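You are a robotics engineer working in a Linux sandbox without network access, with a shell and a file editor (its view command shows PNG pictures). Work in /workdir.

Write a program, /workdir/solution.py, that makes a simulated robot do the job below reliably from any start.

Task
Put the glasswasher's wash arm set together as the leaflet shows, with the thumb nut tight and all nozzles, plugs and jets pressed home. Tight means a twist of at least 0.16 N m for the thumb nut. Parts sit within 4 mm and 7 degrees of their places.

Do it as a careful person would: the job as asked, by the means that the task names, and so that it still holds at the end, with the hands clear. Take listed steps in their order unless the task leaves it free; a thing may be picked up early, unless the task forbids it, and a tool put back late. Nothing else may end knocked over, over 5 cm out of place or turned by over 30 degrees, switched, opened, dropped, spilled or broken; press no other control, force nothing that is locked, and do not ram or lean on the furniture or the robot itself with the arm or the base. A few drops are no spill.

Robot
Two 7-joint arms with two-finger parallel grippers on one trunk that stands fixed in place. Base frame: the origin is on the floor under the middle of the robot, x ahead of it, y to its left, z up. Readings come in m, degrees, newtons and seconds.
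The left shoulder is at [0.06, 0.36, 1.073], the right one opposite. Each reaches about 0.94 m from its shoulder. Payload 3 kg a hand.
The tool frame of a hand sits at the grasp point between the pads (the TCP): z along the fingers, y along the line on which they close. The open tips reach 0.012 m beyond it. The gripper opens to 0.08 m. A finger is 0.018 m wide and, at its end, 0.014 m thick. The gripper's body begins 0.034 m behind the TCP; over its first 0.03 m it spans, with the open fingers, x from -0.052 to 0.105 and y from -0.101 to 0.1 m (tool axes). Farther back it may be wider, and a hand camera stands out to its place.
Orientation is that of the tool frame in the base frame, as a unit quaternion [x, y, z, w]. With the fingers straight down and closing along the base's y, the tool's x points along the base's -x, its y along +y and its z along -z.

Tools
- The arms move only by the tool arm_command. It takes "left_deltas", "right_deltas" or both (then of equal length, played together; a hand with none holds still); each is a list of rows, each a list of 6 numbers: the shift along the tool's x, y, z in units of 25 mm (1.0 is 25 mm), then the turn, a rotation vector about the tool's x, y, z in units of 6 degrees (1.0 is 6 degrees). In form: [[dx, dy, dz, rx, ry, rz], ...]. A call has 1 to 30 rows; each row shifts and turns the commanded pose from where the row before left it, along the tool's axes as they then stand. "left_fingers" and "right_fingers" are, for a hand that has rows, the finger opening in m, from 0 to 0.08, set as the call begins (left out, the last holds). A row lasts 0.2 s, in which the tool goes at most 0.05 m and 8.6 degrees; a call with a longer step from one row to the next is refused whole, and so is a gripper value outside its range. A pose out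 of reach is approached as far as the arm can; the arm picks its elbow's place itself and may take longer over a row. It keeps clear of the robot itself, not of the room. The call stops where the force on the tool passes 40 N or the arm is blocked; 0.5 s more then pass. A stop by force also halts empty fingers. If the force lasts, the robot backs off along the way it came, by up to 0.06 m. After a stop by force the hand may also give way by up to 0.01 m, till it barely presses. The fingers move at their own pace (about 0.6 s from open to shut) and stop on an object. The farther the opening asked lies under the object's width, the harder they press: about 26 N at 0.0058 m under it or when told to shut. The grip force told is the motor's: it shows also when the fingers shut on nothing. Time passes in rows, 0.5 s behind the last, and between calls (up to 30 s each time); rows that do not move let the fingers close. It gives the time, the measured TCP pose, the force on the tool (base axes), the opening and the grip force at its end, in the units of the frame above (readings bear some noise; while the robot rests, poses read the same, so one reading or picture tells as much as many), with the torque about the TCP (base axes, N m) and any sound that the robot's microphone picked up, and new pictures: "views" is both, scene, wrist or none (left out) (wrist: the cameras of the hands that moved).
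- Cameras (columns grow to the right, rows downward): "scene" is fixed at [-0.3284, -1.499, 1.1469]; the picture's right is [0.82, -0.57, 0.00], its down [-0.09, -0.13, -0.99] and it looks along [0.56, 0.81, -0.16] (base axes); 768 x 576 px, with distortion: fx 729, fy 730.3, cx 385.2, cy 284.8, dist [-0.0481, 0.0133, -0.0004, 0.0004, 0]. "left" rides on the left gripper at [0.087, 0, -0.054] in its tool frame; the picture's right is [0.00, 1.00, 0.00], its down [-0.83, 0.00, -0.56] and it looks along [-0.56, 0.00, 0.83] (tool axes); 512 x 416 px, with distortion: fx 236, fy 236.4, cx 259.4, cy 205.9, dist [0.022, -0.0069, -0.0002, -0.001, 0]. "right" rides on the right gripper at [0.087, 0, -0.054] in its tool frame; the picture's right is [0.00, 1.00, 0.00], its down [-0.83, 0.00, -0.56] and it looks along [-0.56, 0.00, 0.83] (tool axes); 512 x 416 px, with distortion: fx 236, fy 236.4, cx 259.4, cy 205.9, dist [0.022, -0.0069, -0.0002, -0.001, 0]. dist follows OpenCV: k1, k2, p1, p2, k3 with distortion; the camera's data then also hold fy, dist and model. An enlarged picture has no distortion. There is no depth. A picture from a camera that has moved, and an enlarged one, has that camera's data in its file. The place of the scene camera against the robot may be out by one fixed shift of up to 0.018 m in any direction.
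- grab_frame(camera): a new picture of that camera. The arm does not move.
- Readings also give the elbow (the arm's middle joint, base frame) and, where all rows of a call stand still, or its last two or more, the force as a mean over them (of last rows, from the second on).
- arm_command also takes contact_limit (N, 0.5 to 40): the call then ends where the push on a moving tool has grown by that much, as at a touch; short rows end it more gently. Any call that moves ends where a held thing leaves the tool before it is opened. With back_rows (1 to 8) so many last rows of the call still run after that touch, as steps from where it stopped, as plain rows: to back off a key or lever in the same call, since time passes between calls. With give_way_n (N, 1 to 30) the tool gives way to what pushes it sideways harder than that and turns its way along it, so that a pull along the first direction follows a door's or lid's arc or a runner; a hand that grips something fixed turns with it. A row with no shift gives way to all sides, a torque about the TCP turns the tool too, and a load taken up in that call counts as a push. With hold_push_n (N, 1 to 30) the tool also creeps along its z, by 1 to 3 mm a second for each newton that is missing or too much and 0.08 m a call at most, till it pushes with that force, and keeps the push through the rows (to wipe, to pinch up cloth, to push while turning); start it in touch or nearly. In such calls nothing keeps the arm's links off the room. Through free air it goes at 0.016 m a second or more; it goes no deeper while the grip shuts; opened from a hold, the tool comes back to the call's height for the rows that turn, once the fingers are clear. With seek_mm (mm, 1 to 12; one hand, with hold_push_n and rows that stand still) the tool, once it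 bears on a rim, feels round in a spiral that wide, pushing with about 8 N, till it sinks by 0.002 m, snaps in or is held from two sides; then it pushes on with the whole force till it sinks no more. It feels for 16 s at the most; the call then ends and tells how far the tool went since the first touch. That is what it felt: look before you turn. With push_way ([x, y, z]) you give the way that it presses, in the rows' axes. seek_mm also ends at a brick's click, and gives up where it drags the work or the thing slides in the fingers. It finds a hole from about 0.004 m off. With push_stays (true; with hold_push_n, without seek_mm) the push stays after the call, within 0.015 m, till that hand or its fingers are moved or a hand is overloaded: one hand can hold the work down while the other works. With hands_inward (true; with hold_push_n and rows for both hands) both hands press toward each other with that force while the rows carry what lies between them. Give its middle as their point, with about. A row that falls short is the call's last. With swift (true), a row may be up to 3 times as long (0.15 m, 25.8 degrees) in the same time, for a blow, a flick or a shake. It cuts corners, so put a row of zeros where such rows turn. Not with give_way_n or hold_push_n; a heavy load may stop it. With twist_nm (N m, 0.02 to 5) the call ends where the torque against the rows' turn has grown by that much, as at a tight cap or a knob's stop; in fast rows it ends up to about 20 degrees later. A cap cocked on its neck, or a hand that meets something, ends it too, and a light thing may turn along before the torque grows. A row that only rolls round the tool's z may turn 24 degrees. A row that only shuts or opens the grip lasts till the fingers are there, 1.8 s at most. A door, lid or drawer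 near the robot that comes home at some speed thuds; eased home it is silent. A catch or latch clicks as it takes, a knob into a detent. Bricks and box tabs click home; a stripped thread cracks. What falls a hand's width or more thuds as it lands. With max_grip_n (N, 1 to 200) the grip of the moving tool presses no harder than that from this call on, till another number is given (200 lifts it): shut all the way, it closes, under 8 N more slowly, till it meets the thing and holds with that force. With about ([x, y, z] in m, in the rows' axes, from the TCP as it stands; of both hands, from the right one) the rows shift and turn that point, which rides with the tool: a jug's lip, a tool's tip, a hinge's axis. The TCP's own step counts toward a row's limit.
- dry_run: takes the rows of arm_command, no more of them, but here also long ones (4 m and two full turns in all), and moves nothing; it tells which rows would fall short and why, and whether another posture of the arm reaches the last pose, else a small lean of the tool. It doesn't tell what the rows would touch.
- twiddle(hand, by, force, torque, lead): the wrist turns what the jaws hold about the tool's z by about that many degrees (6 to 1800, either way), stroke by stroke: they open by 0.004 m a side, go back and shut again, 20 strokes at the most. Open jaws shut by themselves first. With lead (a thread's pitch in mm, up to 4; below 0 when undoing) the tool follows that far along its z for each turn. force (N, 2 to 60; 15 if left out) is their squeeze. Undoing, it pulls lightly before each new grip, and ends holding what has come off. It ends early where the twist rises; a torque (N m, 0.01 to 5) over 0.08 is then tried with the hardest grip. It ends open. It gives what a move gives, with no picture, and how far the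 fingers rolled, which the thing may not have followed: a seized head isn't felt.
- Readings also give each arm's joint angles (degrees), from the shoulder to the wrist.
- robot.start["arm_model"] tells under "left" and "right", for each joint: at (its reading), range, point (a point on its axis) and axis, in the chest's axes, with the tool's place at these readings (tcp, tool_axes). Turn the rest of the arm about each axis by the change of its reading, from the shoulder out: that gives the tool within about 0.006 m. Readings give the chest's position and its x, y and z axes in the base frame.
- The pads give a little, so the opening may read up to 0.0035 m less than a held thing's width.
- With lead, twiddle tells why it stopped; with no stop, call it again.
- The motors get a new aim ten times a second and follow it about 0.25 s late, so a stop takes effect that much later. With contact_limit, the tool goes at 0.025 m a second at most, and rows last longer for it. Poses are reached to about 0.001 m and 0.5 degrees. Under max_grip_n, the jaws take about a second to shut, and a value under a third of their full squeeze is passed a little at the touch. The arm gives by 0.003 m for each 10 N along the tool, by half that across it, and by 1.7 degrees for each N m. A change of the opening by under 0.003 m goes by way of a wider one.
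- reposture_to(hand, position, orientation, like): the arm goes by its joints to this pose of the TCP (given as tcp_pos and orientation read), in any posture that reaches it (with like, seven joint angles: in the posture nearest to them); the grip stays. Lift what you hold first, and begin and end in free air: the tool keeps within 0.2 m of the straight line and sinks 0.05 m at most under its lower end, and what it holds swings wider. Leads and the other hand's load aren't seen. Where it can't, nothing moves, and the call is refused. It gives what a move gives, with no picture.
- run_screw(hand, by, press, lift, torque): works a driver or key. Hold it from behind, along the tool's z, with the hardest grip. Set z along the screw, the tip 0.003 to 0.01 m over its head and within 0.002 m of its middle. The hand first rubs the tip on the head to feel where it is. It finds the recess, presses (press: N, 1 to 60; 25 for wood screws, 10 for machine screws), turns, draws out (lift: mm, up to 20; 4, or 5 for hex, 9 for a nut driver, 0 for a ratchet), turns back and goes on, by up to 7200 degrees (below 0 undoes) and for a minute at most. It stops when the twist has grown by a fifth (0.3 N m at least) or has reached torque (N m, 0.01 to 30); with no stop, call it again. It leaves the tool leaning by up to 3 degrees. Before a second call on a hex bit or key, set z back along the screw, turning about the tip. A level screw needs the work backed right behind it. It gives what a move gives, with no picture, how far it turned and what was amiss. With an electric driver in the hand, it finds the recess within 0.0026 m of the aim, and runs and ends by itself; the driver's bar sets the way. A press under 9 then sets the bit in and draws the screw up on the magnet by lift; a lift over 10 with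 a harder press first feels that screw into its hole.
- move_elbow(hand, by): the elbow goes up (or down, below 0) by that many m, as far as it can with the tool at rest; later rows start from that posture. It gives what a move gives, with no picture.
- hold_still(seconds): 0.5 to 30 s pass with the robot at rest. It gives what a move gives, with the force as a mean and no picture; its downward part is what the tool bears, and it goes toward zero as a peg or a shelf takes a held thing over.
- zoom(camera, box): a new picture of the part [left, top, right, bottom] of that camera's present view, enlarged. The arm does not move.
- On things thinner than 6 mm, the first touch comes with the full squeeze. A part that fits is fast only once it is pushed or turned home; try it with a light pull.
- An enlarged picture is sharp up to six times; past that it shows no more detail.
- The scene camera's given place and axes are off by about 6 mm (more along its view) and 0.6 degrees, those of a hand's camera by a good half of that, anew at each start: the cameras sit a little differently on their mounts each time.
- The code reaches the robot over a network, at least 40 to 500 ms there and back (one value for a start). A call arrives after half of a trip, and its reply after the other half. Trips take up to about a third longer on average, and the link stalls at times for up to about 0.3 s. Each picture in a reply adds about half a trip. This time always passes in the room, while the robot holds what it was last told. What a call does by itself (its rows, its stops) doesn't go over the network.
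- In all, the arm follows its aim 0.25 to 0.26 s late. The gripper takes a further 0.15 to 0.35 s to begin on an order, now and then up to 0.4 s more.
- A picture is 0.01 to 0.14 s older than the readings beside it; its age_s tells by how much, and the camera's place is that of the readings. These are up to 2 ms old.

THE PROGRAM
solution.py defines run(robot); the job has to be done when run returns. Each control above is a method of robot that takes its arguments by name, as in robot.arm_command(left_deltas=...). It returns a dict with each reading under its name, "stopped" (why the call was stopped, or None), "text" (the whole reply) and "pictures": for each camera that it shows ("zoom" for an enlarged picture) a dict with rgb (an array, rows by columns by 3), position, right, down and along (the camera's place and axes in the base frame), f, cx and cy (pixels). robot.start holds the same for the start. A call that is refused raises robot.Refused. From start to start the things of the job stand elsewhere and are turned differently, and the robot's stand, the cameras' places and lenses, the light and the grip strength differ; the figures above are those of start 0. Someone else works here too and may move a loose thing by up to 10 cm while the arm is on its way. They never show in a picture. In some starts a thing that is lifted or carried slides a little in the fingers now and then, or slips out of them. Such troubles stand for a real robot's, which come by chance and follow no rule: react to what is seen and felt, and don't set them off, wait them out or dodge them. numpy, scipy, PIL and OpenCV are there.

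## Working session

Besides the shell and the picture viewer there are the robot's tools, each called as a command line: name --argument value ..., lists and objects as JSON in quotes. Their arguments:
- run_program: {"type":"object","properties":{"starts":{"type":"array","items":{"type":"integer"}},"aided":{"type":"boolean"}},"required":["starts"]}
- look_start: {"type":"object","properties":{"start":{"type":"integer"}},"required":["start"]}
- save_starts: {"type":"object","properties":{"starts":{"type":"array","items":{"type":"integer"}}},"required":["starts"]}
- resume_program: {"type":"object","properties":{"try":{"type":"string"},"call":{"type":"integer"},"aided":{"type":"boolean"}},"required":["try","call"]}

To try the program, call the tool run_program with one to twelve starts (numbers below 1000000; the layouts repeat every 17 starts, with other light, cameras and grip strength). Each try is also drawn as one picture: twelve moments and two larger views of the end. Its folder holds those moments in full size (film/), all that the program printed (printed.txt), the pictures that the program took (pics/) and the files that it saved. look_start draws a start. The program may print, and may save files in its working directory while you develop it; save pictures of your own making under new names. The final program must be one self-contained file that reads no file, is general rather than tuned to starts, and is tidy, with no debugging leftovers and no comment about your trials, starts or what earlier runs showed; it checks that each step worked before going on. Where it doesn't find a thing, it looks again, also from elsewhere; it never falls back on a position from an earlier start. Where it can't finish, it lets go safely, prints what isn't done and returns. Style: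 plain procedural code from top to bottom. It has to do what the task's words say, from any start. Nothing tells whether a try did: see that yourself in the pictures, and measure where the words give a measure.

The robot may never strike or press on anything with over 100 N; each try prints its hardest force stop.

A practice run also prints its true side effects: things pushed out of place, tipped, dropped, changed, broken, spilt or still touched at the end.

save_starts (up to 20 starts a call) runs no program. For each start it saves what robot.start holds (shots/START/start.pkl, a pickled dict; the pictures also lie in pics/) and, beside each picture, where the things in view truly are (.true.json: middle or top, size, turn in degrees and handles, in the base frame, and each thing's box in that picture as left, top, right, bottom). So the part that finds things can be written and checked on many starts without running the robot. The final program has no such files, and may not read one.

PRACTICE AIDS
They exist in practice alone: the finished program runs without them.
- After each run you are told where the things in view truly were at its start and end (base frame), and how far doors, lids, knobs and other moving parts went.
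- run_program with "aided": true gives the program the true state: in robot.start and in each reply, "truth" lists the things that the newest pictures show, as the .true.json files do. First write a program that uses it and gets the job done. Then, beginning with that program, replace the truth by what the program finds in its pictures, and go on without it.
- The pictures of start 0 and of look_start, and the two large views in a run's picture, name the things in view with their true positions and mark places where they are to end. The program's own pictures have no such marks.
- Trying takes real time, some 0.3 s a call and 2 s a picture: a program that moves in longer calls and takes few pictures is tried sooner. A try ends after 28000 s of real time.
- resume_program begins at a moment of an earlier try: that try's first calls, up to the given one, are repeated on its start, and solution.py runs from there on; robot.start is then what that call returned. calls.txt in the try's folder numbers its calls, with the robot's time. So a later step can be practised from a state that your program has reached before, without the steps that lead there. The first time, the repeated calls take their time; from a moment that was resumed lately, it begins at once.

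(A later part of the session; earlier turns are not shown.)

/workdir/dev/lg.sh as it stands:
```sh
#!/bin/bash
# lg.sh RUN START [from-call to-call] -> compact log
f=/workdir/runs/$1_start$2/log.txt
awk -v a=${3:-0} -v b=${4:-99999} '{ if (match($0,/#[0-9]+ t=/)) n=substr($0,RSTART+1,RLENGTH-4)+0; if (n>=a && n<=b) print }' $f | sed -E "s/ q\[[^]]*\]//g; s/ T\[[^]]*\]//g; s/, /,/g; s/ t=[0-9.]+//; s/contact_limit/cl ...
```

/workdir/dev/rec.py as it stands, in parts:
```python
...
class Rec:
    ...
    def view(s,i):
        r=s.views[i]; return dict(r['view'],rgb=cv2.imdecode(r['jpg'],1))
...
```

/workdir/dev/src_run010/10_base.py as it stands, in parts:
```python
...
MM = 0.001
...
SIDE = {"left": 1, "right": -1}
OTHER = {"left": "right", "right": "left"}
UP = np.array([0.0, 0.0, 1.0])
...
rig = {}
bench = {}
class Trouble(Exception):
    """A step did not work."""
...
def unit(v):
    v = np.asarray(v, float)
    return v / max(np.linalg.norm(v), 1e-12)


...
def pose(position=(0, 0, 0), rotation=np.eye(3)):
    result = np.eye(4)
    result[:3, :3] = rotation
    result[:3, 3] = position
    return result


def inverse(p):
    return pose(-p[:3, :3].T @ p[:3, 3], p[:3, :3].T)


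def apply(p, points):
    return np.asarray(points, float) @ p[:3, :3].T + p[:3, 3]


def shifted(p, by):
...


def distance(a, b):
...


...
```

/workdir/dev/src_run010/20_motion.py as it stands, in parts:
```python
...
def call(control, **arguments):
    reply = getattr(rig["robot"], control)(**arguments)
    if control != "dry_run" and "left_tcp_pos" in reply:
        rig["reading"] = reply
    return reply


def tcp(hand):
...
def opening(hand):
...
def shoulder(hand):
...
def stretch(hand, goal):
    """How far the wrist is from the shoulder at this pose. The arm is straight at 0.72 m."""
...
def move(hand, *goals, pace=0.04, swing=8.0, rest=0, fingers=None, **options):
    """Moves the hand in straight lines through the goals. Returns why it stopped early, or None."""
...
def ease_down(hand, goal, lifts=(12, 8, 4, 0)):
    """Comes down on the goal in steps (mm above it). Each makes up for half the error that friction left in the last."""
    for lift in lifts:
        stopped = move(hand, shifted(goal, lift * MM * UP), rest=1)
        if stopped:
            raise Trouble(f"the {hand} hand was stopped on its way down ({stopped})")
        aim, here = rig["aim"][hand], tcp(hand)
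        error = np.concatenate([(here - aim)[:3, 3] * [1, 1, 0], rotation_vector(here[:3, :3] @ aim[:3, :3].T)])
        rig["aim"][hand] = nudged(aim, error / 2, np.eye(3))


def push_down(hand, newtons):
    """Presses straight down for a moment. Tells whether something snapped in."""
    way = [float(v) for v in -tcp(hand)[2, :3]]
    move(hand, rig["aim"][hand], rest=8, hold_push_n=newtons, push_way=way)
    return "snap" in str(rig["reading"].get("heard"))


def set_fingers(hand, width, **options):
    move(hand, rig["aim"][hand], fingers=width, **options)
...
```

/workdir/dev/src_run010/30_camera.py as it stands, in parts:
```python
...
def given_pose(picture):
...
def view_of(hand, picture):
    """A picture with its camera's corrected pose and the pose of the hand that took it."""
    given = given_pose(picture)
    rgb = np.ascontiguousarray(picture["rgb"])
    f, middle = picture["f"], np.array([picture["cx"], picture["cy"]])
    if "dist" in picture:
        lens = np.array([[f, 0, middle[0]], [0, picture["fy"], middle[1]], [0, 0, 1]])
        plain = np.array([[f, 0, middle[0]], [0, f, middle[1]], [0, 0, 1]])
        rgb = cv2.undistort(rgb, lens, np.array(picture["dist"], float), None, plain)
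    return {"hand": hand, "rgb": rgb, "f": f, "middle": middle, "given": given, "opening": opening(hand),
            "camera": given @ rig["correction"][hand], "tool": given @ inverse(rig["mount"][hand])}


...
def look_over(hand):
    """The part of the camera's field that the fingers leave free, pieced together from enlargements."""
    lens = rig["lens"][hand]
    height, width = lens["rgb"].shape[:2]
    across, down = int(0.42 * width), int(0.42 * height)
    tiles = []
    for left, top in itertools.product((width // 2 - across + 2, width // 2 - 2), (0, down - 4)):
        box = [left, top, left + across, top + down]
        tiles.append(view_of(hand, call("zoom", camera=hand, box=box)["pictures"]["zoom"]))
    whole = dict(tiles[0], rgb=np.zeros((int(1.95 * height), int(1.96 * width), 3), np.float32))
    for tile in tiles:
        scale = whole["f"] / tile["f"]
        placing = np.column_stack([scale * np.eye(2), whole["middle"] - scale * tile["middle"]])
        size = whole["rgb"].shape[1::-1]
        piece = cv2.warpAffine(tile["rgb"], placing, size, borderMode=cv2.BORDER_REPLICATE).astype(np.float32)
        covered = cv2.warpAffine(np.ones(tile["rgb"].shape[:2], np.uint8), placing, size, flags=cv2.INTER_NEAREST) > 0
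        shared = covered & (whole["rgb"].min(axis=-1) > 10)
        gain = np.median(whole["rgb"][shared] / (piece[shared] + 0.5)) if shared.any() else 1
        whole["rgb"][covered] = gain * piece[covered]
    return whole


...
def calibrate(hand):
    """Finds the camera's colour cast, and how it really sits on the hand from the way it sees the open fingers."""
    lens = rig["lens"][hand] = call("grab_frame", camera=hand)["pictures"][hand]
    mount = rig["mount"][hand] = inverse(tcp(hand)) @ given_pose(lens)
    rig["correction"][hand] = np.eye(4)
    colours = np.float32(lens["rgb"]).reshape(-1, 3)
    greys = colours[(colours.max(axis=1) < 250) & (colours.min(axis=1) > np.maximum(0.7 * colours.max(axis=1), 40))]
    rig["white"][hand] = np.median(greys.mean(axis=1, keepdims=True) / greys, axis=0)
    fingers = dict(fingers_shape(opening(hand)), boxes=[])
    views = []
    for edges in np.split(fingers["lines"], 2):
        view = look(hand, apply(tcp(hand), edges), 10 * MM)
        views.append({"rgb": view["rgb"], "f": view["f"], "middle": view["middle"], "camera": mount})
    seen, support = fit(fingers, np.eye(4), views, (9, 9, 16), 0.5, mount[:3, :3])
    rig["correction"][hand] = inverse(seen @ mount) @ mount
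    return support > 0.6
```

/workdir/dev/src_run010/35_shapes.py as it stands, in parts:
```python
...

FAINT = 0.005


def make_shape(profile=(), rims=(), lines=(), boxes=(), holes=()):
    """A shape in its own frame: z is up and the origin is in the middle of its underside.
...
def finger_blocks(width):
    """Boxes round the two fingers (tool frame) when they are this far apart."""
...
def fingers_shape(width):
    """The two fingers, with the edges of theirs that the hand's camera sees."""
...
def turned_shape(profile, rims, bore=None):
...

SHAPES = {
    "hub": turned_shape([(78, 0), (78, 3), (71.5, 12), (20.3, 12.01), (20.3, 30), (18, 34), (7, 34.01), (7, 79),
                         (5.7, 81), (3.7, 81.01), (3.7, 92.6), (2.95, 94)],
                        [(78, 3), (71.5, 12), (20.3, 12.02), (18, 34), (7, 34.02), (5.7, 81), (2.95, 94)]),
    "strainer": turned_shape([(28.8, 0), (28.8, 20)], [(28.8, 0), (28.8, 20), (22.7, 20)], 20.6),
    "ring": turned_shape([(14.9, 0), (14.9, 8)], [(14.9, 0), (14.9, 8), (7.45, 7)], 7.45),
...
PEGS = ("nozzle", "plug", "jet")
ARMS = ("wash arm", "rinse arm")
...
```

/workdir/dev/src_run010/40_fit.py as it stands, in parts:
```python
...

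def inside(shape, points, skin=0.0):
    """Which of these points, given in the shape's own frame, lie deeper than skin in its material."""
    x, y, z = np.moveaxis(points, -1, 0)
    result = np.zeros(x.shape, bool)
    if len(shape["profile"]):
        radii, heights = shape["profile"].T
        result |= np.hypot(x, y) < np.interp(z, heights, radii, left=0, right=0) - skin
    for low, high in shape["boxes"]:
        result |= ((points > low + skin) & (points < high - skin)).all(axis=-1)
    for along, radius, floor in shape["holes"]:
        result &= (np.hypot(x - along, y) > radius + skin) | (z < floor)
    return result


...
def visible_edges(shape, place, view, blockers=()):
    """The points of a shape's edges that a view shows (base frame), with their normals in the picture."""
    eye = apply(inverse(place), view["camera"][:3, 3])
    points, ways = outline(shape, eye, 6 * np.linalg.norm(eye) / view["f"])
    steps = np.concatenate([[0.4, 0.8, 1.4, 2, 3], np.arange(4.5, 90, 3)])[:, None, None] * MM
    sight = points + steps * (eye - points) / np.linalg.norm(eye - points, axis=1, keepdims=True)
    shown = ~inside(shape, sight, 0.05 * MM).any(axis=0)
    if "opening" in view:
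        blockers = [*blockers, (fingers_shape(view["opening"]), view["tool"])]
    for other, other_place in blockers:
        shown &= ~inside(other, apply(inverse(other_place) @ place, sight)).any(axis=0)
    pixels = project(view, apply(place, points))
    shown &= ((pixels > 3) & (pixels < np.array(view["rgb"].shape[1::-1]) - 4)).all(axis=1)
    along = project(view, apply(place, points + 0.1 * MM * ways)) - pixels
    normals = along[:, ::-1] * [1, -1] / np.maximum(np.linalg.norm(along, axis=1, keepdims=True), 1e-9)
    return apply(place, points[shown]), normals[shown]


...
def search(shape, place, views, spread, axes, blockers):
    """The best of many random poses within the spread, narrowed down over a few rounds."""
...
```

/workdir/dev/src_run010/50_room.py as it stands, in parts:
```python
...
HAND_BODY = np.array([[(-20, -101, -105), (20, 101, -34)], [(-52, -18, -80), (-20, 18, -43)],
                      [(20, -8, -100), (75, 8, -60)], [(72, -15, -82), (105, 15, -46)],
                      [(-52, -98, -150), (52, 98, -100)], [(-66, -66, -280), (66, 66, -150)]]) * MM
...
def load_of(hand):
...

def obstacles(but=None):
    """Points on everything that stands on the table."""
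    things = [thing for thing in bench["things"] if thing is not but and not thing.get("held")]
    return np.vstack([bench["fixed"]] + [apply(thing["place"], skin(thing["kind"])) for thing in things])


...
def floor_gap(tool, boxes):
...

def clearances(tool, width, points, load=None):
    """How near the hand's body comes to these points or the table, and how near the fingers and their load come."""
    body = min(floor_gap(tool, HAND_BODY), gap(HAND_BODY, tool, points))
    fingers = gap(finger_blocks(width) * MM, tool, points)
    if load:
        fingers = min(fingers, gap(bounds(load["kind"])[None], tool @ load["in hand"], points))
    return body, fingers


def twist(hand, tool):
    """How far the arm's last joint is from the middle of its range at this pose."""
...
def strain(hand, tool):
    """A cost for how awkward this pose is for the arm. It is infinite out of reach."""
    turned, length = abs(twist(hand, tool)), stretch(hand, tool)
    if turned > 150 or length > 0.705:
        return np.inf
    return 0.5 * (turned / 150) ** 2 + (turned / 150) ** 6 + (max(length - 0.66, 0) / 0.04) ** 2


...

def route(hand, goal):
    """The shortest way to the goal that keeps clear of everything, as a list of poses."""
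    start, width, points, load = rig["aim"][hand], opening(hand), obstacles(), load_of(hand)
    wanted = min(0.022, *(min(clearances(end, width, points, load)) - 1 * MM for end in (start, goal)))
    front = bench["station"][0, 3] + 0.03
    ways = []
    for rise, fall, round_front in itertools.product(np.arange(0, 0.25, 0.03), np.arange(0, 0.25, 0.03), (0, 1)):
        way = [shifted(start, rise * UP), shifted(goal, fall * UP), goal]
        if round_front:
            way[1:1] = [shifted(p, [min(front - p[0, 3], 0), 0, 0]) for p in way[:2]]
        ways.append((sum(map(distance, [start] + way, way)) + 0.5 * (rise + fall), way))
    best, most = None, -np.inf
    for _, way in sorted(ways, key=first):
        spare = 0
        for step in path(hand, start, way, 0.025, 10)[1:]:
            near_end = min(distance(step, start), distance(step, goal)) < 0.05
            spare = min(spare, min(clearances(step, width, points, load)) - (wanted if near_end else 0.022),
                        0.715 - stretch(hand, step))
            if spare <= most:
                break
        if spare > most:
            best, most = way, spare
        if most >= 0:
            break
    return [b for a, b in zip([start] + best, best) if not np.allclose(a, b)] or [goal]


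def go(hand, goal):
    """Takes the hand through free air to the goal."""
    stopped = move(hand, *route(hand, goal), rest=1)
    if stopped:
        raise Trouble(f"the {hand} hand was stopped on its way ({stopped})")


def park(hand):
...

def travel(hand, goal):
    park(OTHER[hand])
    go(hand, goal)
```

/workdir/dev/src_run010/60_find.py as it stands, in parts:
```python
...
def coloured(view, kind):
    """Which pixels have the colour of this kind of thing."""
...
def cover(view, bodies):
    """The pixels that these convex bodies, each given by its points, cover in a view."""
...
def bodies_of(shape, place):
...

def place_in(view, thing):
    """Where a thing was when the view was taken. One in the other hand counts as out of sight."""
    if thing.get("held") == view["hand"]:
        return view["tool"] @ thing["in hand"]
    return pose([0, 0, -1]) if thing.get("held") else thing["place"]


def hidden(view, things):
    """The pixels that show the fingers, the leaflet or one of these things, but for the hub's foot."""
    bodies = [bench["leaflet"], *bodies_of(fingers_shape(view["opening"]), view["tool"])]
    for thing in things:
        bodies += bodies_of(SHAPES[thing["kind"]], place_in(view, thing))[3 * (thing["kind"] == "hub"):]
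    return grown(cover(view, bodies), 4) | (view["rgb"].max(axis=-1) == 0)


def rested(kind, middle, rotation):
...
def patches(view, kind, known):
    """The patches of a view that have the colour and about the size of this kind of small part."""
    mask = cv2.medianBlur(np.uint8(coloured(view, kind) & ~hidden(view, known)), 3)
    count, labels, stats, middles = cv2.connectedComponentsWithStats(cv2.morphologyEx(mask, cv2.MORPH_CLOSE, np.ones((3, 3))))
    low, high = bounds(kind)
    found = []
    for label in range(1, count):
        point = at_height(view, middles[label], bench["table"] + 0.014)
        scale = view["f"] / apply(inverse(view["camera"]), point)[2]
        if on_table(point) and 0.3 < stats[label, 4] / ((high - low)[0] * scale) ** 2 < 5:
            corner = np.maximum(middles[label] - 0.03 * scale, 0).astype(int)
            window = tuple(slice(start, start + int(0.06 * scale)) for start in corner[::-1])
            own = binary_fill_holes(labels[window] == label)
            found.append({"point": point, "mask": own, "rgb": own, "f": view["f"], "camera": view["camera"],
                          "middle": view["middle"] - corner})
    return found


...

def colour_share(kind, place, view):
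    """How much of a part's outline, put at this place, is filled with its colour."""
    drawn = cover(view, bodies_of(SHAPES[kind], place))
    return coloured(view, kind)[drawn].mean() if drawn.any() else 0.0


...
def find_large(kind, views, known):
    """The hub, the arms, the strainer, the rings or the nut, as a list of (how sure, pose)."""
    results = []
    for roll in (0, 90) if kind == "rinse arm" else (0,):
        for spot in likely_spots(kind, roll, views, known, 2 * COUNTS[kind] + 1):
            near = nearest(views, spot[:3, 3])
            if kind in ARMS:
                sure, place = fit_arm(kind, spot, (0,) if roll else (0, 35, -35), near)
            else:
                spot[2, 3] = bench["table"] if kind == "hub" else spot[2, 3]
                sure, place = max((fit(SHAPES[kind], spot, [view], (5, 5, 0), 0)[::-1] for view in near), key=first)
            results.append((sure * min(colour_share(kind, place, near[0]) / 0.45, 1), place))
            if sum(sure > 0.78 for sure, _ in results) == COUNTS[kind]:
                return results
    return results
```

```bash
cd /workdir; python3 - <<'EOF'
import re
def sub(path, old, new, count=1):
    s=open(path).read()
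    assert s.count(old)>=1, (path, old)
    assert count!=1 or s.count(old)==1, (path, old, s.count(old))
    open(path,'w').write(s.replace(old,new))

# ---- motion
sub('src/20_motion.py','''    reply = getattr(rig["robot"], control)(**arguments)
    if control != "dry_run" and "left_tcp_pos" in reply:
        rig["reading"] = reply
    return reply
''','''    reply = getattr(rig["robot"], control)(**arguments)
    if "left_tcp_pos" in reply:
        rig["reading"] = reply
    rig["snaps"] += "snap" in str(reply.get("heard"))
    return reply
''')
sub('src/20_motion.py','''def push_down(hand, newtons):
    """Presses straight down for a moment. Tells whether something snapped in."""
    way = [float(v) for v in -tcp(hand)[2, :3]]
    move(hand, rig["aim"][hand], rest=8, hold_push_n=newtons, push_way=way)
    return "snap" in str(rig["reading"].get("heard"))
''','''def push_down(hand, newtons):
    """Presses straight down for a moment."""
    move(hand, rig["aim"][hand], rest=8, hold_push_n=newtons, push_way=[float(v) for v in -tcp(hand)[2, :3]])


def lift_hand(hand, height, **options):
    return move(hand, shifted(rig["aim"][hand], height * UP), pace=0.012, rest=1, **options)
''')
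sub('src/20_motion.py','''    """Comes down on the goal in steps (mm above it). Each makes up for half the error that friction left in the last."""''',
'''    """Comes down on the goal in steps (mm above it). Each makes up for half the error that the last one left."""''')

# ---- camera
sub('src/30_camera.py','''    """A picture with its camera's corrected pose and the pose of the hand that took it."""
    given = given_pose(picture)
''','''    """A picture with its camera's corrected pose, the pose of the hand, and the fingers and the load in front of it."""
    given = given_pose(picture)
    tool, load = given @ inverse(rig["mount"][hand]), load_of(hand)
    in_front = [(fingers_shape(opening(hand)), tool)]
    if load:
        in_front.append((SHAPES[load["kind"]], tool @ load["in hand"]))
''')
sub('src/30_camera.py','''    return {"hand": hand, "rgb": rgb, "f": f, "middle": middle, "given": given, "opening": opening(hand),
            "camera": given @ rig["correction"][hand], "tool": given @ inverse(rig["mount"][hand])}
''','''    return {"hand": hand, "rgb": rgb, "f": f, "middle": middle, "camera": given @ rig["correction"][hand],
            "tool": tool, "in front": in_front}
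''')
sub('src/30_camera.py','''        whole["rgb"][covered] = gain * piece[covered]
    return whole
''','''        whole["rgb"][covered] = gain * piece[covered]
    return dict(whole, rgb=np.uint8(whole["rgb"].round().clip(0, 255)))
''')
sub('src/30_camera.py','''        views.append({"rgb": view["rgb"], "f": view["f"], "middle": view["middle"], "camera": mount})''',
'''        views.append({"rgb": view["rgb"], "f": view["f"], "middle": view["middle"], "camera": mount, "in front": []})''')

# ---- shapes
sub('src/35_shapes.py','''FAINT = 0.005


''','')
sub('src/35_shapes.py','''    "hub": turned_shape([(78, 0), (78, 3), (71.5, 12), (20.3, 12.01), (20.3, 30), (18, 34), (7, 34.01), (7, 79),
                         (5.7, 81), (3.7, 81.01), (3.7, 92.6), (2.95, 94)],
                        [(78, 3), (71.5, 12), (20.3, 12.02), (18, 34), (7, 34.02), (5.7, 81), (2.95, 94)]),
''','''    "hub": turned_shape([(78, 0), (78, 3), (71.5, 12), (20.3, 12.01), (20.3, 30), (18, 34), *SPINDLE],
                        [(78, 3), (71.5, 12), (20.3, 12.02), (18, 34), (7, 34.02), (5.7, 81), (2.95, 94)]),
    "spindle": turned_shape(SPINDLE, [(5.7, 81), (2.95, 94)]),
''')
sub('src/35_shapes.py','''SHAPES = {
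''','''SPINDLE = [(7, 34.01), (7, 79), (5.7, 81), (3.7, 81.01), (3.7, 92.6), (2.95, 94)]
SHAPES = {
''')

# ---- fit
sub('src/40_fit.py','''def inside(shape, points, skin=0.0):''','''FAINT = 0.005


def inside(shape, points, skin=0.0):''')
sub('src/40_fit.py','''    steps = np.concatenate([[0.4, 0.8, 1.4, 2, 3], np.arange(4.5, 90, 3)])[:, None, None] * MM
    sight = points + steps * (eye - points) / np.linalg.norm(eye - points, axis=1, keepdims=True)
    shown = ~inside(shape, sight, 0.05 * MM).any(axis=0)
    if "opening" in view:
        blockers = [*blockers, (fingers_shape(view["opening"]), view["tool"])]
    for other, other_place in blockers:
        shown &= ~inside(other, apply(inverse(other_place) @ place, sight)).any(axis=0)
''','''    ranges = np.linalg.norm(eye - points, axis=1, keepdims=True)
    steps = np.concatenate([[0.4, 0.8, 1.4, 2, 3], np.arange(4.5, 120, 3)])[:, None, None] * MM
    sight = points + (eye - points) * np.minimum(steps / ranges, 1)
    shown = ~inside(shape, sight, 0.05 * MM).any(axis=0)
    for other, other_place in blockers:
        shown &= ~inside(other, apply(inverse(other_place) @ place, sight)).any(axis=0)
    sight = eye + (points - eye) * np.minimum(np.arange(0.06, 0.17, 0.002)[:, None, None], ranges - 0.4 * MM) / ranges
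    for other, other_place in view["in front"]:
        if other is not shape:
            shown &= ~inside(other, apply(inverse(other_place) @ place, sight)).any(axis=0)
''')

# ---- room
sub('src/50_room.py','''def obstacles(but=None):''','''def forget(thing):
    bench["things"] = [other for other in bench["things"] if other is not thing]


def lose(thing):
    """Gives up a thing that is not where it should be, so that the next survey looks for it."""
    forget(thing)
    raise Trouble(f"the {thing['kind']} is not where it was")


def obstacles(but=None):''')
sub('src/50_room.py','''    turned, length = abs(twist(hand, tool)), stretch(hand, tool)
    if turned > 150 or length > 0.705:
        return np.inf
    return 0.5 * (turned / 150) ** 2 + (turned / 150) ** 6 + (max(length - 0.66, 0) / 0.04) ** 2
''','''    turned, length = abs(twist(hand, tool)) / 150, stretch(hand, tool)
    outward = tool[:2, 2] @ unit((tool[:3, 3] - shoulder(hand))[:2])
    if turned > 1 or length > 0.705 or outward > 0.83:
        return np.inf
    across = -SIDE[hand] * tool[1, 3]
    excess = np.maximum([(length - 0.66) / 0.04, (across - 0.1) / 0.1, (outward - 0.65) / 0.15], 0)
    failures = sum(distance(tool, other) < 0.07 and np.trace(tool[:3, :3].T @ other[:3, :3]) > 2.8
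                   for other in rig["failed"][hand])
    return 0.5 * turned ** 2 + turned ** 6 + excess @ excess + 5 * failures
''')
sub('src/50_room.py','''def route(hand, goal):
    """The shortest way to the goal that keeps clear of everything, as a list of poses."""
    start, width, points, load = rig["aim"][hand], opening(hand), obstacles(), load_of(hand)
''','''def route(hand, goal, width):
    """The shortest way to the goal that keeps clear of everything, as a list of poses."""
    start, points, load = rig["aim"][hand], obstacles(), load_of(hand)
''')
sub('src/50_room.py','''def go(hand, goal):
    """Takes the hand through free air to the goal."""
    stopped = move(hand, *route(hand, goal), rest=1)
    if stopped:
        raise Trouble(f"the {hand} hand was stopped on its way ({stopped})")
''','''def fail_at(hand, tool, reason):
    """Notes a pose as one to be shunned in later plans, and reports the trouble."""
    rig["failed"][hand].append(tool)
    raise Trouble(reason)


def go(hand, goal, fingers=None):
    """Takes the hand through free air to the goal."""
    stopped = move(hand, *route(hand, goal, max(opening(hand), fingers or 0)), rest=1, fingers=fingers)
    if stopped:
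        fail_at(hand, goal, f"the {hand} hand was stopped on its way ({stopped})")
''')
sub('src/50_room.py','''def travel(hand, goal):
    park(OTHER[hand])
    go(hand, goal)
''','''def travel(hand, goal, fingers=None):
    park(OTHER[hand])
    go(hand, goal, fingers)
''')
sub('src/50_room.py','''def clearances(tool, width, points, load=None):''','''def off_floor(tool, width):
    """This tool pose, raised as far as the hand needs to clear the floor."""
    lowest = min(floor_gap(tool, HAND_BODY) - 2 * MM, floor_gap(tool, finger_blocks(width)[[0, 3]] * MM) - 0.5 * MM)
    return shifted(tool, max(-lowest, 0) * UP)


def clearances(tool, width, points, load=None):''')

# ---- find
sub('src/60_find.py','''def place_in(view, thing):
    """Where a thing was when the view was taken. One in the other hand counts as out of sight."""
    if thing.get("held") == view["hand"]:
        return view["tool"] @ thing["in hand"]
    return pose([0, 0, -1]) if thing.get("held") else thing["place"]


def hidden(view, things):
    """The pixels that show the fingers, the leaflet or one of these things, but for the hub's foot."""
    bodies = [bench["leaflet"], *bodies_of(fingers_shape(view["opening"]), view["tool"])]
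    for thing in things:
        bodies += bodies_of(SHAPES[thing["kind"]], place_in(view, thing))[3 * (thing["kind"] == "hub"):]
''','''def hidden(view, things):
    """The pixels that show the fingers, their load, the leaflet or one of these things, but for the hub's foot."""
    bodies = [bench["leaflet"]]
    for shape, place in view["in front"]:
        bodies += bodies_of(shape, place)
    for thing in things:
        bodies += bodies_of(SHAPES[thing["kind"]], thing["place"])[3 * (thing["kind"] == "hub"):]
''')
sub('src/60_find.py','''            found.append({"point": point, "mask": own, "rgb": own, "f": view["f"], "camera": view["camera"],
                          "middle": view["middle"] - corner})
''','''            if own.any():
                found.append({"point": point, "mask": own, "rgb": own, "f": view["f"], "camera": view["camera"],
                              "middle": view["middle"] - corner})
''')
sub('src/60_find.py','''def colour_share(kind, place, view):
    """How much of a part's outline, put at this place, is filled with its colour."""
    drawn = cover(view, bodies_of(SHAPES[kind], place))
    return coloured(view, kind)[drawn].mean() if drawn.any() else 0.0
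''','''def colour_match(kind, place, view):
    """How well (0 to 1) a part's outline, put at this place, is filled with its colour. Of a peg, its head counts."""
    drawn = cover(view, bodies_of(SHAPES[kind], place)[3 * (kind in PEGS):])
    enough = 0.8 if kind in (*ARMS, "hub") else 0.45
    return min(coloured(view, kind)[drawn].mean() / enough, 1) if drawn.any() else 0.0
''')
sub('src/60_find.py','''results.append((sure * min(colour_share(kind, place, near[0]) / 0.45, 1), place))''','''results.append((sure * colour_match(kind, place, near[0]), place))''')
EOF
W=170 dev/lg.sh 010 0 60 200 | grep -v "^ *#" | head -90
```

```text
  ih strainer v[16] s=0.87 d[-0.0,0.1,0.0] r[0.1,0.0,0.0] err[0.3,-0.7,0.9]
  fit over_spindle hub v[16] s=0.72 d[-0.7,-1.3,0.0] r[-0.0,0.0,0.0] err[0.5,-0.0,0.4]
  > seat_error <strainer [662.2,-53.7,752.4]> v17
   fit seat_error strainer v[17] s=0.91 d[-0.6,-1.0,-0.5] r[0.9,-0.3,-0.0] err[0.6,0.1,1.9]
  < seat_error 0.0015 0.2s
> add_part ring
 < best_spin ((2.3901,left,P[473.1,189.3,756.8]z[0.407,0.0,-0.914]y180.0),0) 1.2s
 > take left <ring [474.4,189.3,740.4]> P[473.1,189.3,756.8]z[0.407,0.0,-0.914]y180.0
  > examine <ring [474.4,189.3,740.4]> (v18)
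   fit examine ring v[18] s=0.79 d[0.2,0.4,0.0] r[-0.0,-0.0,0.0] err[0.6,0.7,0.4]
   fit examine ring v[18] s=0.90 d[-0.4,0.0,0.3] r[-0.0,-0.9,-0.0] err[0.2,0.7,0.7]
  < examine True 0.3s
  ih ring v[19] s=0.83 d[1.1,-0.0,0.7] r[-0.0,-0.3,0.0] err[1.7,0.6,1.1]
 < best_spin ((0.9383,<hub [662.2,-53.7,740.4]>,P[662.2,-53.7,774.4]z[0.0,-0.0,1.0]y-75.0),0) 0.1s
 > slide_on left <hub [662.2,-53.7,740.4]> P[662.2,-53.7,774.4]z[0.0,-0.0,1.0]y-75.0
  ih ring v[20] s=0.87 d[-0.0,0.1,-0.1] r[-0.3,-0.1,-0.0] err[1.1,-2.1,0.4]
  fit over_spindle hub v[20] s=0.89 d[-0.0,-2.3,0.0] r[0.0,0.0,0.0] err[1.2,-1.0,0.4]
  ih ring v[21] s=0.90 d[-0.0,0.2,0.1] r[0.1,0.0,0.0] err[0.8,-1.8,0.7]
  fit over_spindle hub v[21] s=0.61 d[-0.4,-0.8,0.0] r[0.0,-0.0,-0.0] err[0.8,0.5,0.4]
  !! TROUBLE slide_on the ring caught on the spindle
> survey
 < recognise None 26.8s
    <hub [662.2,-53.7,740.4]> [0.0,-0.0,1.0] 
    <strainer [662.2,-53.7,752.4]> [0.0,-0.0,1.0] on
    <ring [474.6,189.7,740.4]> [-0.0,0.0,1.0] 
    <wash arm [571.6,384.6,753.1]> [0.0399,-0.025,0.9989] 
    <rinse arm [521.8,-36.0,738.3]> [0.0548,-0.002,0.9985] 
    <nozzle [876.1,-358.1,740.4]> [0.0,0.0,1.0] 
    <nozzle [600.3,-197.0,740.4]> [0.0,0.0,1.0] 
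    <nozzle [510.7,-428.6,744.4]> [0.0,0.0,1.0] 
    <nozzle [548.2,-371.4,744.4]> [0.0,0.0,1.0] 
    <nozzle [565.0,-405.8,744.4]> [0.0,0.0,1.0] 
    <nozzle [718.7,-372.0,744.4]> [0.0,0.0,1.0] 
    <plug [693.2,-207.6,740.4]> [0.0,0.0,1.0] 
    <plug [499.1,-189.2,740.4]> [0.0,0.0,1.0] 
    <jet [632.4,-399.1,744.4]> [0.0,0.0,1.0] 
    <jet [727.7,-436.4,744.4]> [0.0,0.0,1.0] 
    <jet [512.5,-511.4,740.4]> [0.0,0.0,1.0] 
    <jet [675.0,-498.6,740.4]> [0.0,0.0,1.0] 
    <nut [756.1,287.7,744.4]> [0.0,0.0,1.0] 
    <ring [627.4,431.6,740.4]> [0.0,0.0,1.0] 
> add_part ring
 < best_spin ((1.0075,<hub [662.2,-53.7,740.4]>,P[662.2,-53.7,774.4]z[0.0,-0.0,1.0]y-75.0),0) 0.1s
 > slide_on left <hub [662.2,-53.7,740.4]> P[662.2,-53.7,774.4]z[0.0,-0.0,1.0]y-75.0
  ih ring v[26] s=0.89 d[0.1,-0.0,-0.1] r[0.3,0.1,0.0] err[0.7,-0.8,1.2]
  fit over_spindle hub v[26] s=0.90 d[-0.3,-1.0,0.0] r[0.0,0.0,0.0] err[0.9,-0.7,0.4]
  ih ring v[27] s=0.80 d[0.0,-0.0,0.0] r[0.2,0.2,0.0] err[1.3,-1.8,1.0]
  fit over_spindle hub v[27] s=0.69 d[-0.1,-0.7,0.0] r[0.0,-0.0,0.0] err[1.1,-0.4,0.4]
  > seat_error <ring [662.2,-53.7,774.4]> v28
   fit seat_error ring v[28] s=0.79 d[-0.5,-0.1,-1.0] r[-0.2,-0.2,0.0] err[0.7,0.1,1.4]
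  < seat_error 0.001 0.2s
> add_part wash arm
 < best_spin ((1.2105,left,P[564.6,342.9,768.4]z[-0.04,0.025,-0.999]y79.4),0) 0.7s
 > take left <wash arm [571.6,384.6,753.1]> P[564.6,342.9,768.4]z[-0.04,0.025,-0.999]y79.4
  > examine <wash arm [571.6,384.6,753.1]> (v29)
   fit examine wash arm v[29] s=0.96 d[-0.7,-1.5,1.5] r[-0.8,-2.0,-0.1] err[-0.0,-1.0,0.5]
  < examine True 0.2s
  > examine <wash arm [570.9,383.1,754.6]> (v29,v30)
   fit examine wash arm v[29,30] s=0.91 d[0.0,0.1,-0.3] r[-0.1,0.2,-0.0] err[0.0,-1.0,0.2]
  < examine True 0.4s
  ih wash arm v[31] s=0.90 d[-0.2,0.3,0.1] r[-0.1,-0.5,0.3] err[0.2,-0.9,0.3]
 < best_spin ((0.798,<hub [662.2,-53.7,740.4]>,P[662.2,-53.7,782.4]z[0.0,0.0,1.0]y105.0),0) 0.0s
 > slide_on left <hub [662.2,-53.7,740.4]> P[662.2,-53.7,782.4]z[0.0,0.0,1.0]y105.0
  ih wash arm v[32] s=0.87 d[0.1,0.2,-0.2] r[-0.3,-0.0,-0.2] err[0.2,-0.8,0.0]
  fit over_spindle hub v[32] s=0.43 d[2.0,-1.8,0.0] r[-0.0,-0.0,-0.0] err[3.2,-1.5,0.4]
  ih wash arm v[33] s=0.89 d[0.1,-0.0,-0.1] r[-0.0,-0.0,-0.1] err[1.0,0.2,-0.3]
  fit over_spindle hub v[33] s=0.54 d[-1.0,0.3,-0.0] r[0.0,0.0,-0.0] err[0.2,0.6,0.4]
  !! TROUBLE slide_on the wash arm caught on the spindle
> survey
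 < recognise None 29.9s
    <hub [662.2,-53.7,740.4]> [0.0,-0.0,1.0] 
    <strainer [662.2,-53.7,752.4]> [0.0,-0.0,1.0] on
    <ring [662.2,-53.7,774.4]> [0.0,-0.0,1.0] on
    <wash arm [570.9,383.2,754.3]> [0.008,-0.0097,0.9999] 
    <rinse arm [522.4,-36.2,739.2]> [-0.0192,-0.0009,0.9998] 
    <nozzle [875.7,-357.9,740.4]> [0.0,0.0,1.0] 
    <nozzle [600.5,-196.4,740.4]> [0.0,0.0,1.0] 
    <nozzle [510.4,-428.4,744.4]> [0.0,0.0,1.0] 
    <nozzle [564.7,-405.6,744.4]> [0.0,0.0,1.0] 
    <nozzle [547.8,-371.4,744.4]> [0.0,0.0,1.0] 
    <nozzle [718.3,-372.0,744.4]> [0.0,0.0,1.0] 
    <plug [693.4,-207.1,740.4]> [0.0,0.0,1.0] 
    <plug [498.7,-189.1,740.4]> [0.0,0.0,1.0] 
    <jet [632.1,-398.9,744.4]> [0.0,0.0,1.0] 
    <jet [727.3,-436.1,744.4]> [0.0,0.0,1.0] 
    <jet [512.3,-511.3,740.4]> [0.0,0.0,1.0] 
    <jet [674.7,-498.9,740.4]> [0.0,0.0,1.0] 
    <nut [771.4,283.0,761.0]> [-0.809,0.5878,0.0] 
 < recognise None 23.3s
    <hub [662.2,-53.7,740.4]> [0.0,-0.0,1.0] 
```

```bash
cd /workdir; grep -A14 "> start_nut" runs/010_start0/log.txt | sed -E "s/ q\[[^]]*\]//g" | cut -c1-170 | tail -9;  grep "twiddle" runs/010_start0/log.txt runs/007*/log.txt | sed -E "s/ q\[[^]]*\]//g" | cut -c1-520; W=170 dev/lg.sh 010 0 358 384; grep -h "^ *ih\|fit see_in_hand" runs/010_start*/log.txt | awk '{print}' | python3 -c "
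import sys,re
for l in sys.stdin:
    d=eval(re.search(r' d(\[.*?\])',l).group(1)); s=float(re.search(r's=([\d.]+)',l).group(1))
    if max(map(abs,d))>1.5 or s<0.55: print(l.strip()[:120])
" | head -30
```

```text
  #356 t=730.5  n=2 | l p[662.4, -52.8, 868.9] F[0.1, -0.3, -0.1] T[0.0, 0.0, -0.01] w32.5 g26.1 
  #357 t=731.8  n=2 | l p[661.9, -53.6, 864.6] F[1.1, -0.7, 0.6] T[0.0, 0.0, 0.0] w32.5 g25.9 
  fit see_in_hand nut v[78] s=0.59 d[-0.1, -0.0, 0.1] r[0.0, -0.1, -0.0] err[0.3, 1.0, 0.1]
  fit over_spindle hub v[78] s=0.69 d[-0.1, -0.1, -0.0] r[0.0, 0.0, 0.0] err[0.9, 0.9, 0.4]
  #359 t=733.9  n=2 | l p[662.5, -52.7, 864.7] F[-0.2, 0.2, 0.1] T[0.04, 0.0, -0.04] w32.5 g26.0 
  #360 t=736.0  n=10 contact_limit=3 | l p[661.8, -53.0, 858.7] F[0.5, -2.6, -0.2] T[-0.03, 0.0, 0.03] w32.5 g25.4 stopped in row 6 (left hand): the force on the tool cha
  #361 t=739.9  n=15 hold_push_n=4 about=(0.0004, 0.0001, 0.0266) | l p[660.6, -53.2, 854.9] F[-3.7, -2.6, 1.9] T[0.09, -0.03, 0.0] w32.5 g26.4 
  #362 t=742.0  n=2 fingers=0.0435 | l p[660.6, -53.3, 854.9] F[0.4, -0.3, -0.3] T[0.01, 0.0, 0.0] w43.6 g0.0 
  #363 t=743.9  n=5 | l p[660.7, -51.2, 881.9] F[0.6, -0.6, -0.7] T[-0.02, 0.01, 0.02] w43.6 g0.0 
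runs/010_start0/log.txt: #371 t=830.3 twiddle hand=right by=1500 force=20 torque=0.25 lead=1.25 | r p[660.9, -54.1, 845.2] F[-0.7, 0.0, 0.0] T[0.0, 0.02, -0.03] w51.1 g0.0  fingers rolled: 1070.0 strokes: 7
runs/010_start0/log.txt: #372 t=903.3 twiddle hand=right by=1500 force=20 torque=0.25 lead=1.25 | r p[660.9, -53.8, 842.8] F[0.6, -0.5, -0.4] T[-0.02, 0.0, 0.01] w50.9 g0.0 the twist at the wrist rose to the torque asked for fingers rolled: 852.0 strokes: 7 stopped: the twist at the wrist rose to the torque asked for
runs/007_start0/log.txt:  #126 t=272.9 twiddle {'hand': 'left', 'by': 1500, 'force': 20, 'torque': 0.25, 'lead': 1.25} | l p[0.6613, -0.0551, 0.8584] F[0.5, -0.3, -0.9] T[-0.01, 0.02, 0.0] w0.0504 g0.2  fingers rolled: 1130.0 strokes: 7
runs/007_start0/log.txt:  #127 t=337.8 twiddle {'hand': 'left', 'by': 1500, 'force': 20, 'torque': 0.25, 'lead': 1.25} | l p[0.6611, -0.0546, 0.8566] F[0.7, 0.2, 0.1] T[0.0, 0.03, -0.03] w0.0504 g0.0  fingers rolled: 900.0 strokes: 6
runs/007_start0/log.txt:  #128 t=377.6 twiddle {'hand': 'left', 'by': 1500, 'force': 20, 'torque': 0.25, 'lead': 1.25} | l p[0.6612, -0.0545, 0.8553] F[-0.4, 0.4, 0.6] T[-0.01, -0.03, -0.02] w0.0504 g0.1 the twist at the wrist rose to the torque asked for fingers rolled: 323.0 strokes: 4 stopped: the twist at the wrist rose to the torque asked for
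  #359  n=2 | l p[662.5,-52.7,864.7] F[-0.2,0.2,0.1] w32.5 
  #360  n=10 cl=3 | l p[661.8,-53.0,858.7] F[0.5,-2.6,-0.2] w32.5 TOUCH6
  #361  n=15 hold_push_n=4 about=(0.0004,0.0001,0.0266) | l p[660.6,-53.2,854.9] F[-3.7,-2.6,1.9] w32.5 
  #362  n=2 fingers=0.0435 | l p[660.6,-53.3,854.9] F[0.4,-0.3,-0.3] w43.6 
  #363  n=5 | l p[660.7,-51.2,881.9] F[0.6,-0.6,-0.7] w43.6 
> tighten_nut
 #364  n=1 fingers=0.048 | r p[332.2,-469.4,1071.1] F[-0.3,-0.3,0.6] w48.1 
 #365  n=28 | l p[327.3,471.1,1068.0] F[-0.1,-0.6,0.8] w43.6 
 #366  n=16 | r p[661.2,-50.4,888.0] F[-0.9,-0.4,0.6] w48.1 
 #367  n=2 | r p[661.1,-50.3,878.1] F[-0.5,1.3,-0.1] w48.1 
 #368  n=2 | r p[663.2,-51.9,868.5] F[0.3,0.4,0.9] w48.1 
 #369  n=2 | r p[661.9,-52.2,858.4] F[-0.5,0.0,-0.3] w48.1 
 #370  n=2 | r p[661.6,-53.4,848.4] F[0.1,0.2,0.2] w48.1 
 #371 twiddle hand=right by=1500 force=20 torque=0.25 lead=1.25 | r p[660.9,-54.1,845.2] F[-0.7,0.0,0.0] w51.1  fingers rolled: 1070.0 strokes: 7
 #372 twiddle hand=right by=1500 force=20 torque=0.25 lead=1.25 | r p[660.9,-53.8,842.8] F[0.6,-0.5,-0.4] w50.9 the twist at the wrist rose to the torque asked for finger
 #373  n=2 fingers=0.0619 | r p[660.9,-53.8,842.8] F[0.1,0.4,0.2] w61.7 
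 #374  n=8 | r p[660.5,-53.5,912.3] F[1.2,-0.1,0.0] w61.7 
 > seat_error <nut [662.0,-53.0,821.4]> v79
  fit seat_error nut v[79] s=0.45 d[-0.3,-0.3,-2.5] r[0.9,-1.0,0.0] err[0.5,0.5,-0.1]
 < seat_error -0.0005 0.2s
> add_part nozzle
 > measure_hub
  #376  n=3 | r p[661.0,-52.9,911.1] F[-0.5,-0.5,-0.5] w61.7 
  #378  n=23 | r p[661.7,-53.3,910.9] F[-0.4,0.3,0.0] w61.7 
  fit measure_hub hub v[80,81] s=0.48 d[-0.1,-0.0,0.0] r[0.0,-0.0,-0.0] err[0.8,1.0,0.4]
 < best_spin ((0.6237,right,P[599.9,-197.7,767.0]z[0.054,0.201,-0.978]y-105.0),0) 0.9s
 > take right <nozzle [600.0,-197.0,740.4]> P[599.9,-197.7,767.0]z[0.054,0.201,-0.978]y-105.0
  #380  n=1 fingers=0.0269 | r p[661.7,-53.2,911.0] F[-0.2,-0.3,0.2] w26.8 
  #381  n=9 | r p[600.8,-195.8,822.1] F[-0.3,-0.6,0.5] w26.8 
  > examine <nozzle [600.0,-197.0,740.4]> (v82)
   fit examine nozzle v[82] s=0.85 d[-0.0,-0.2,-0.0] r[0.0,-0.0,-0.0] err[0.9,0.5,0.9]
   fit examine nozzle v[82] s=0.45 d[0.0,1.8,0.0] r[0.0,-0.0,-0.0] err[1.7,6.1,0.9]
   fit examine nozzle v[82] s=0.40 d[-1.1,-1.0,-0.0] r[0.0,-0.0,-1.8] err[1.5,5.3,-4.2]
   fit examine nozzle v[82] s=0.43 d[1.0,-0.3,0.0] r[0.0,-0.0,5.2] err[1.8,6.4,-4.2]
   fit examine nozzle v[82] s=0.37 d[0.9,1.0,0.0] r[0.0,-0.0,0.1] err[4.0,11.0,-4.2]
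   fit examine nozzle v[82] s=0.88 d[0.1,0.3,-0.2] r[0.5,-0.1,0.0] err[1.0,0.7,0.7]
  < examine True 0.8s
  #383  n=2 | r p[602.2,-195.2,797.2] F[-0.2,-0.3,0.4] w26.8 
  #384  n=2 | r p[600.6,-195.9,791.0] F[-0.1,0.9,0.1] w26.8 
fit see_in_hand wash arm v[42] s=0.42 d[-0.0, -0.1, 0.1] r[0.2, 0.1, 0.0] err[0.0, -0.1, -1.8]
fit see_in_hand wash arm v[42] s=0.90 d[0.0, 0.3, 1.6] r[2.1, 0.6, -0.2] err[0.2, -0.2, -0.3]
fit see_in_hand nut v[76] s=0.53 d[0.0, 0.1, 0.2] r[0.0, 0.2, 0.0] err[0.6, -0.8, 0.6]
fit see_in_hand jet v[152] s=0.86 d[-1.8, -0.9, 0.3] r[-2.4, 4.6, -0.1] err?
fit see_in_hand ring v[26] s=0.22 d[0.1, -0.0, -0.0] r[-0.1, 0.0, -0.0] err[-1.8, -4.1, 6.7]
fit see_in_hand ring v[26] s=0.96 d[1.1, 3.5, -5.8] r[-2.3, 0.5, -0.0] err[-0.9, -0.4, 0.9]
fit see_in_hand ring v[41] s=0.53 d[0.1, -0.2, 0.0] r[0.0, -0.6, -0.0] err[0.1, 0.4, 0.4]
fit see_in_hand wash arm v[48] s=0.44 d[-0.1, 0.1, -0.1] r[-0.0, -0.0, -0.1] err[-0.6, 0.4, 2.0]
fit see_in_hand wash arm v[48] s=0.92 d[0.3, -0.2, -2.7] r[-1.6, -1.7, -0.2] err[-0.6, 0.4, -0.6]
fit see_in_hand wash arm v[73] s=0.47 d[0.1, -0.1, 0.1] r[-0.1, -0.1, 0.0] err[-0.1, 0.1, 5.4]
fit see_in_hand wash arm v[73] s=0.95 d[0.8, -0.9, -5.7] r[-3.9, -3.9, 0.1] err[-0.3, 0.2, -0.5]
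fit see_in_hand wash arm v[87] s=0.38 d[0.0, 0.1, 0.1] r[-0.1, -0.1, -0.0] err[-0.8, 0.4, 6.1]
fit see_in_hand wash arm v[87] s=0.97 d[1.0, -1.0, -6.3] r[-4.0, -4.0, -0.0] err[-0.7, 0.2, -0.4]
```

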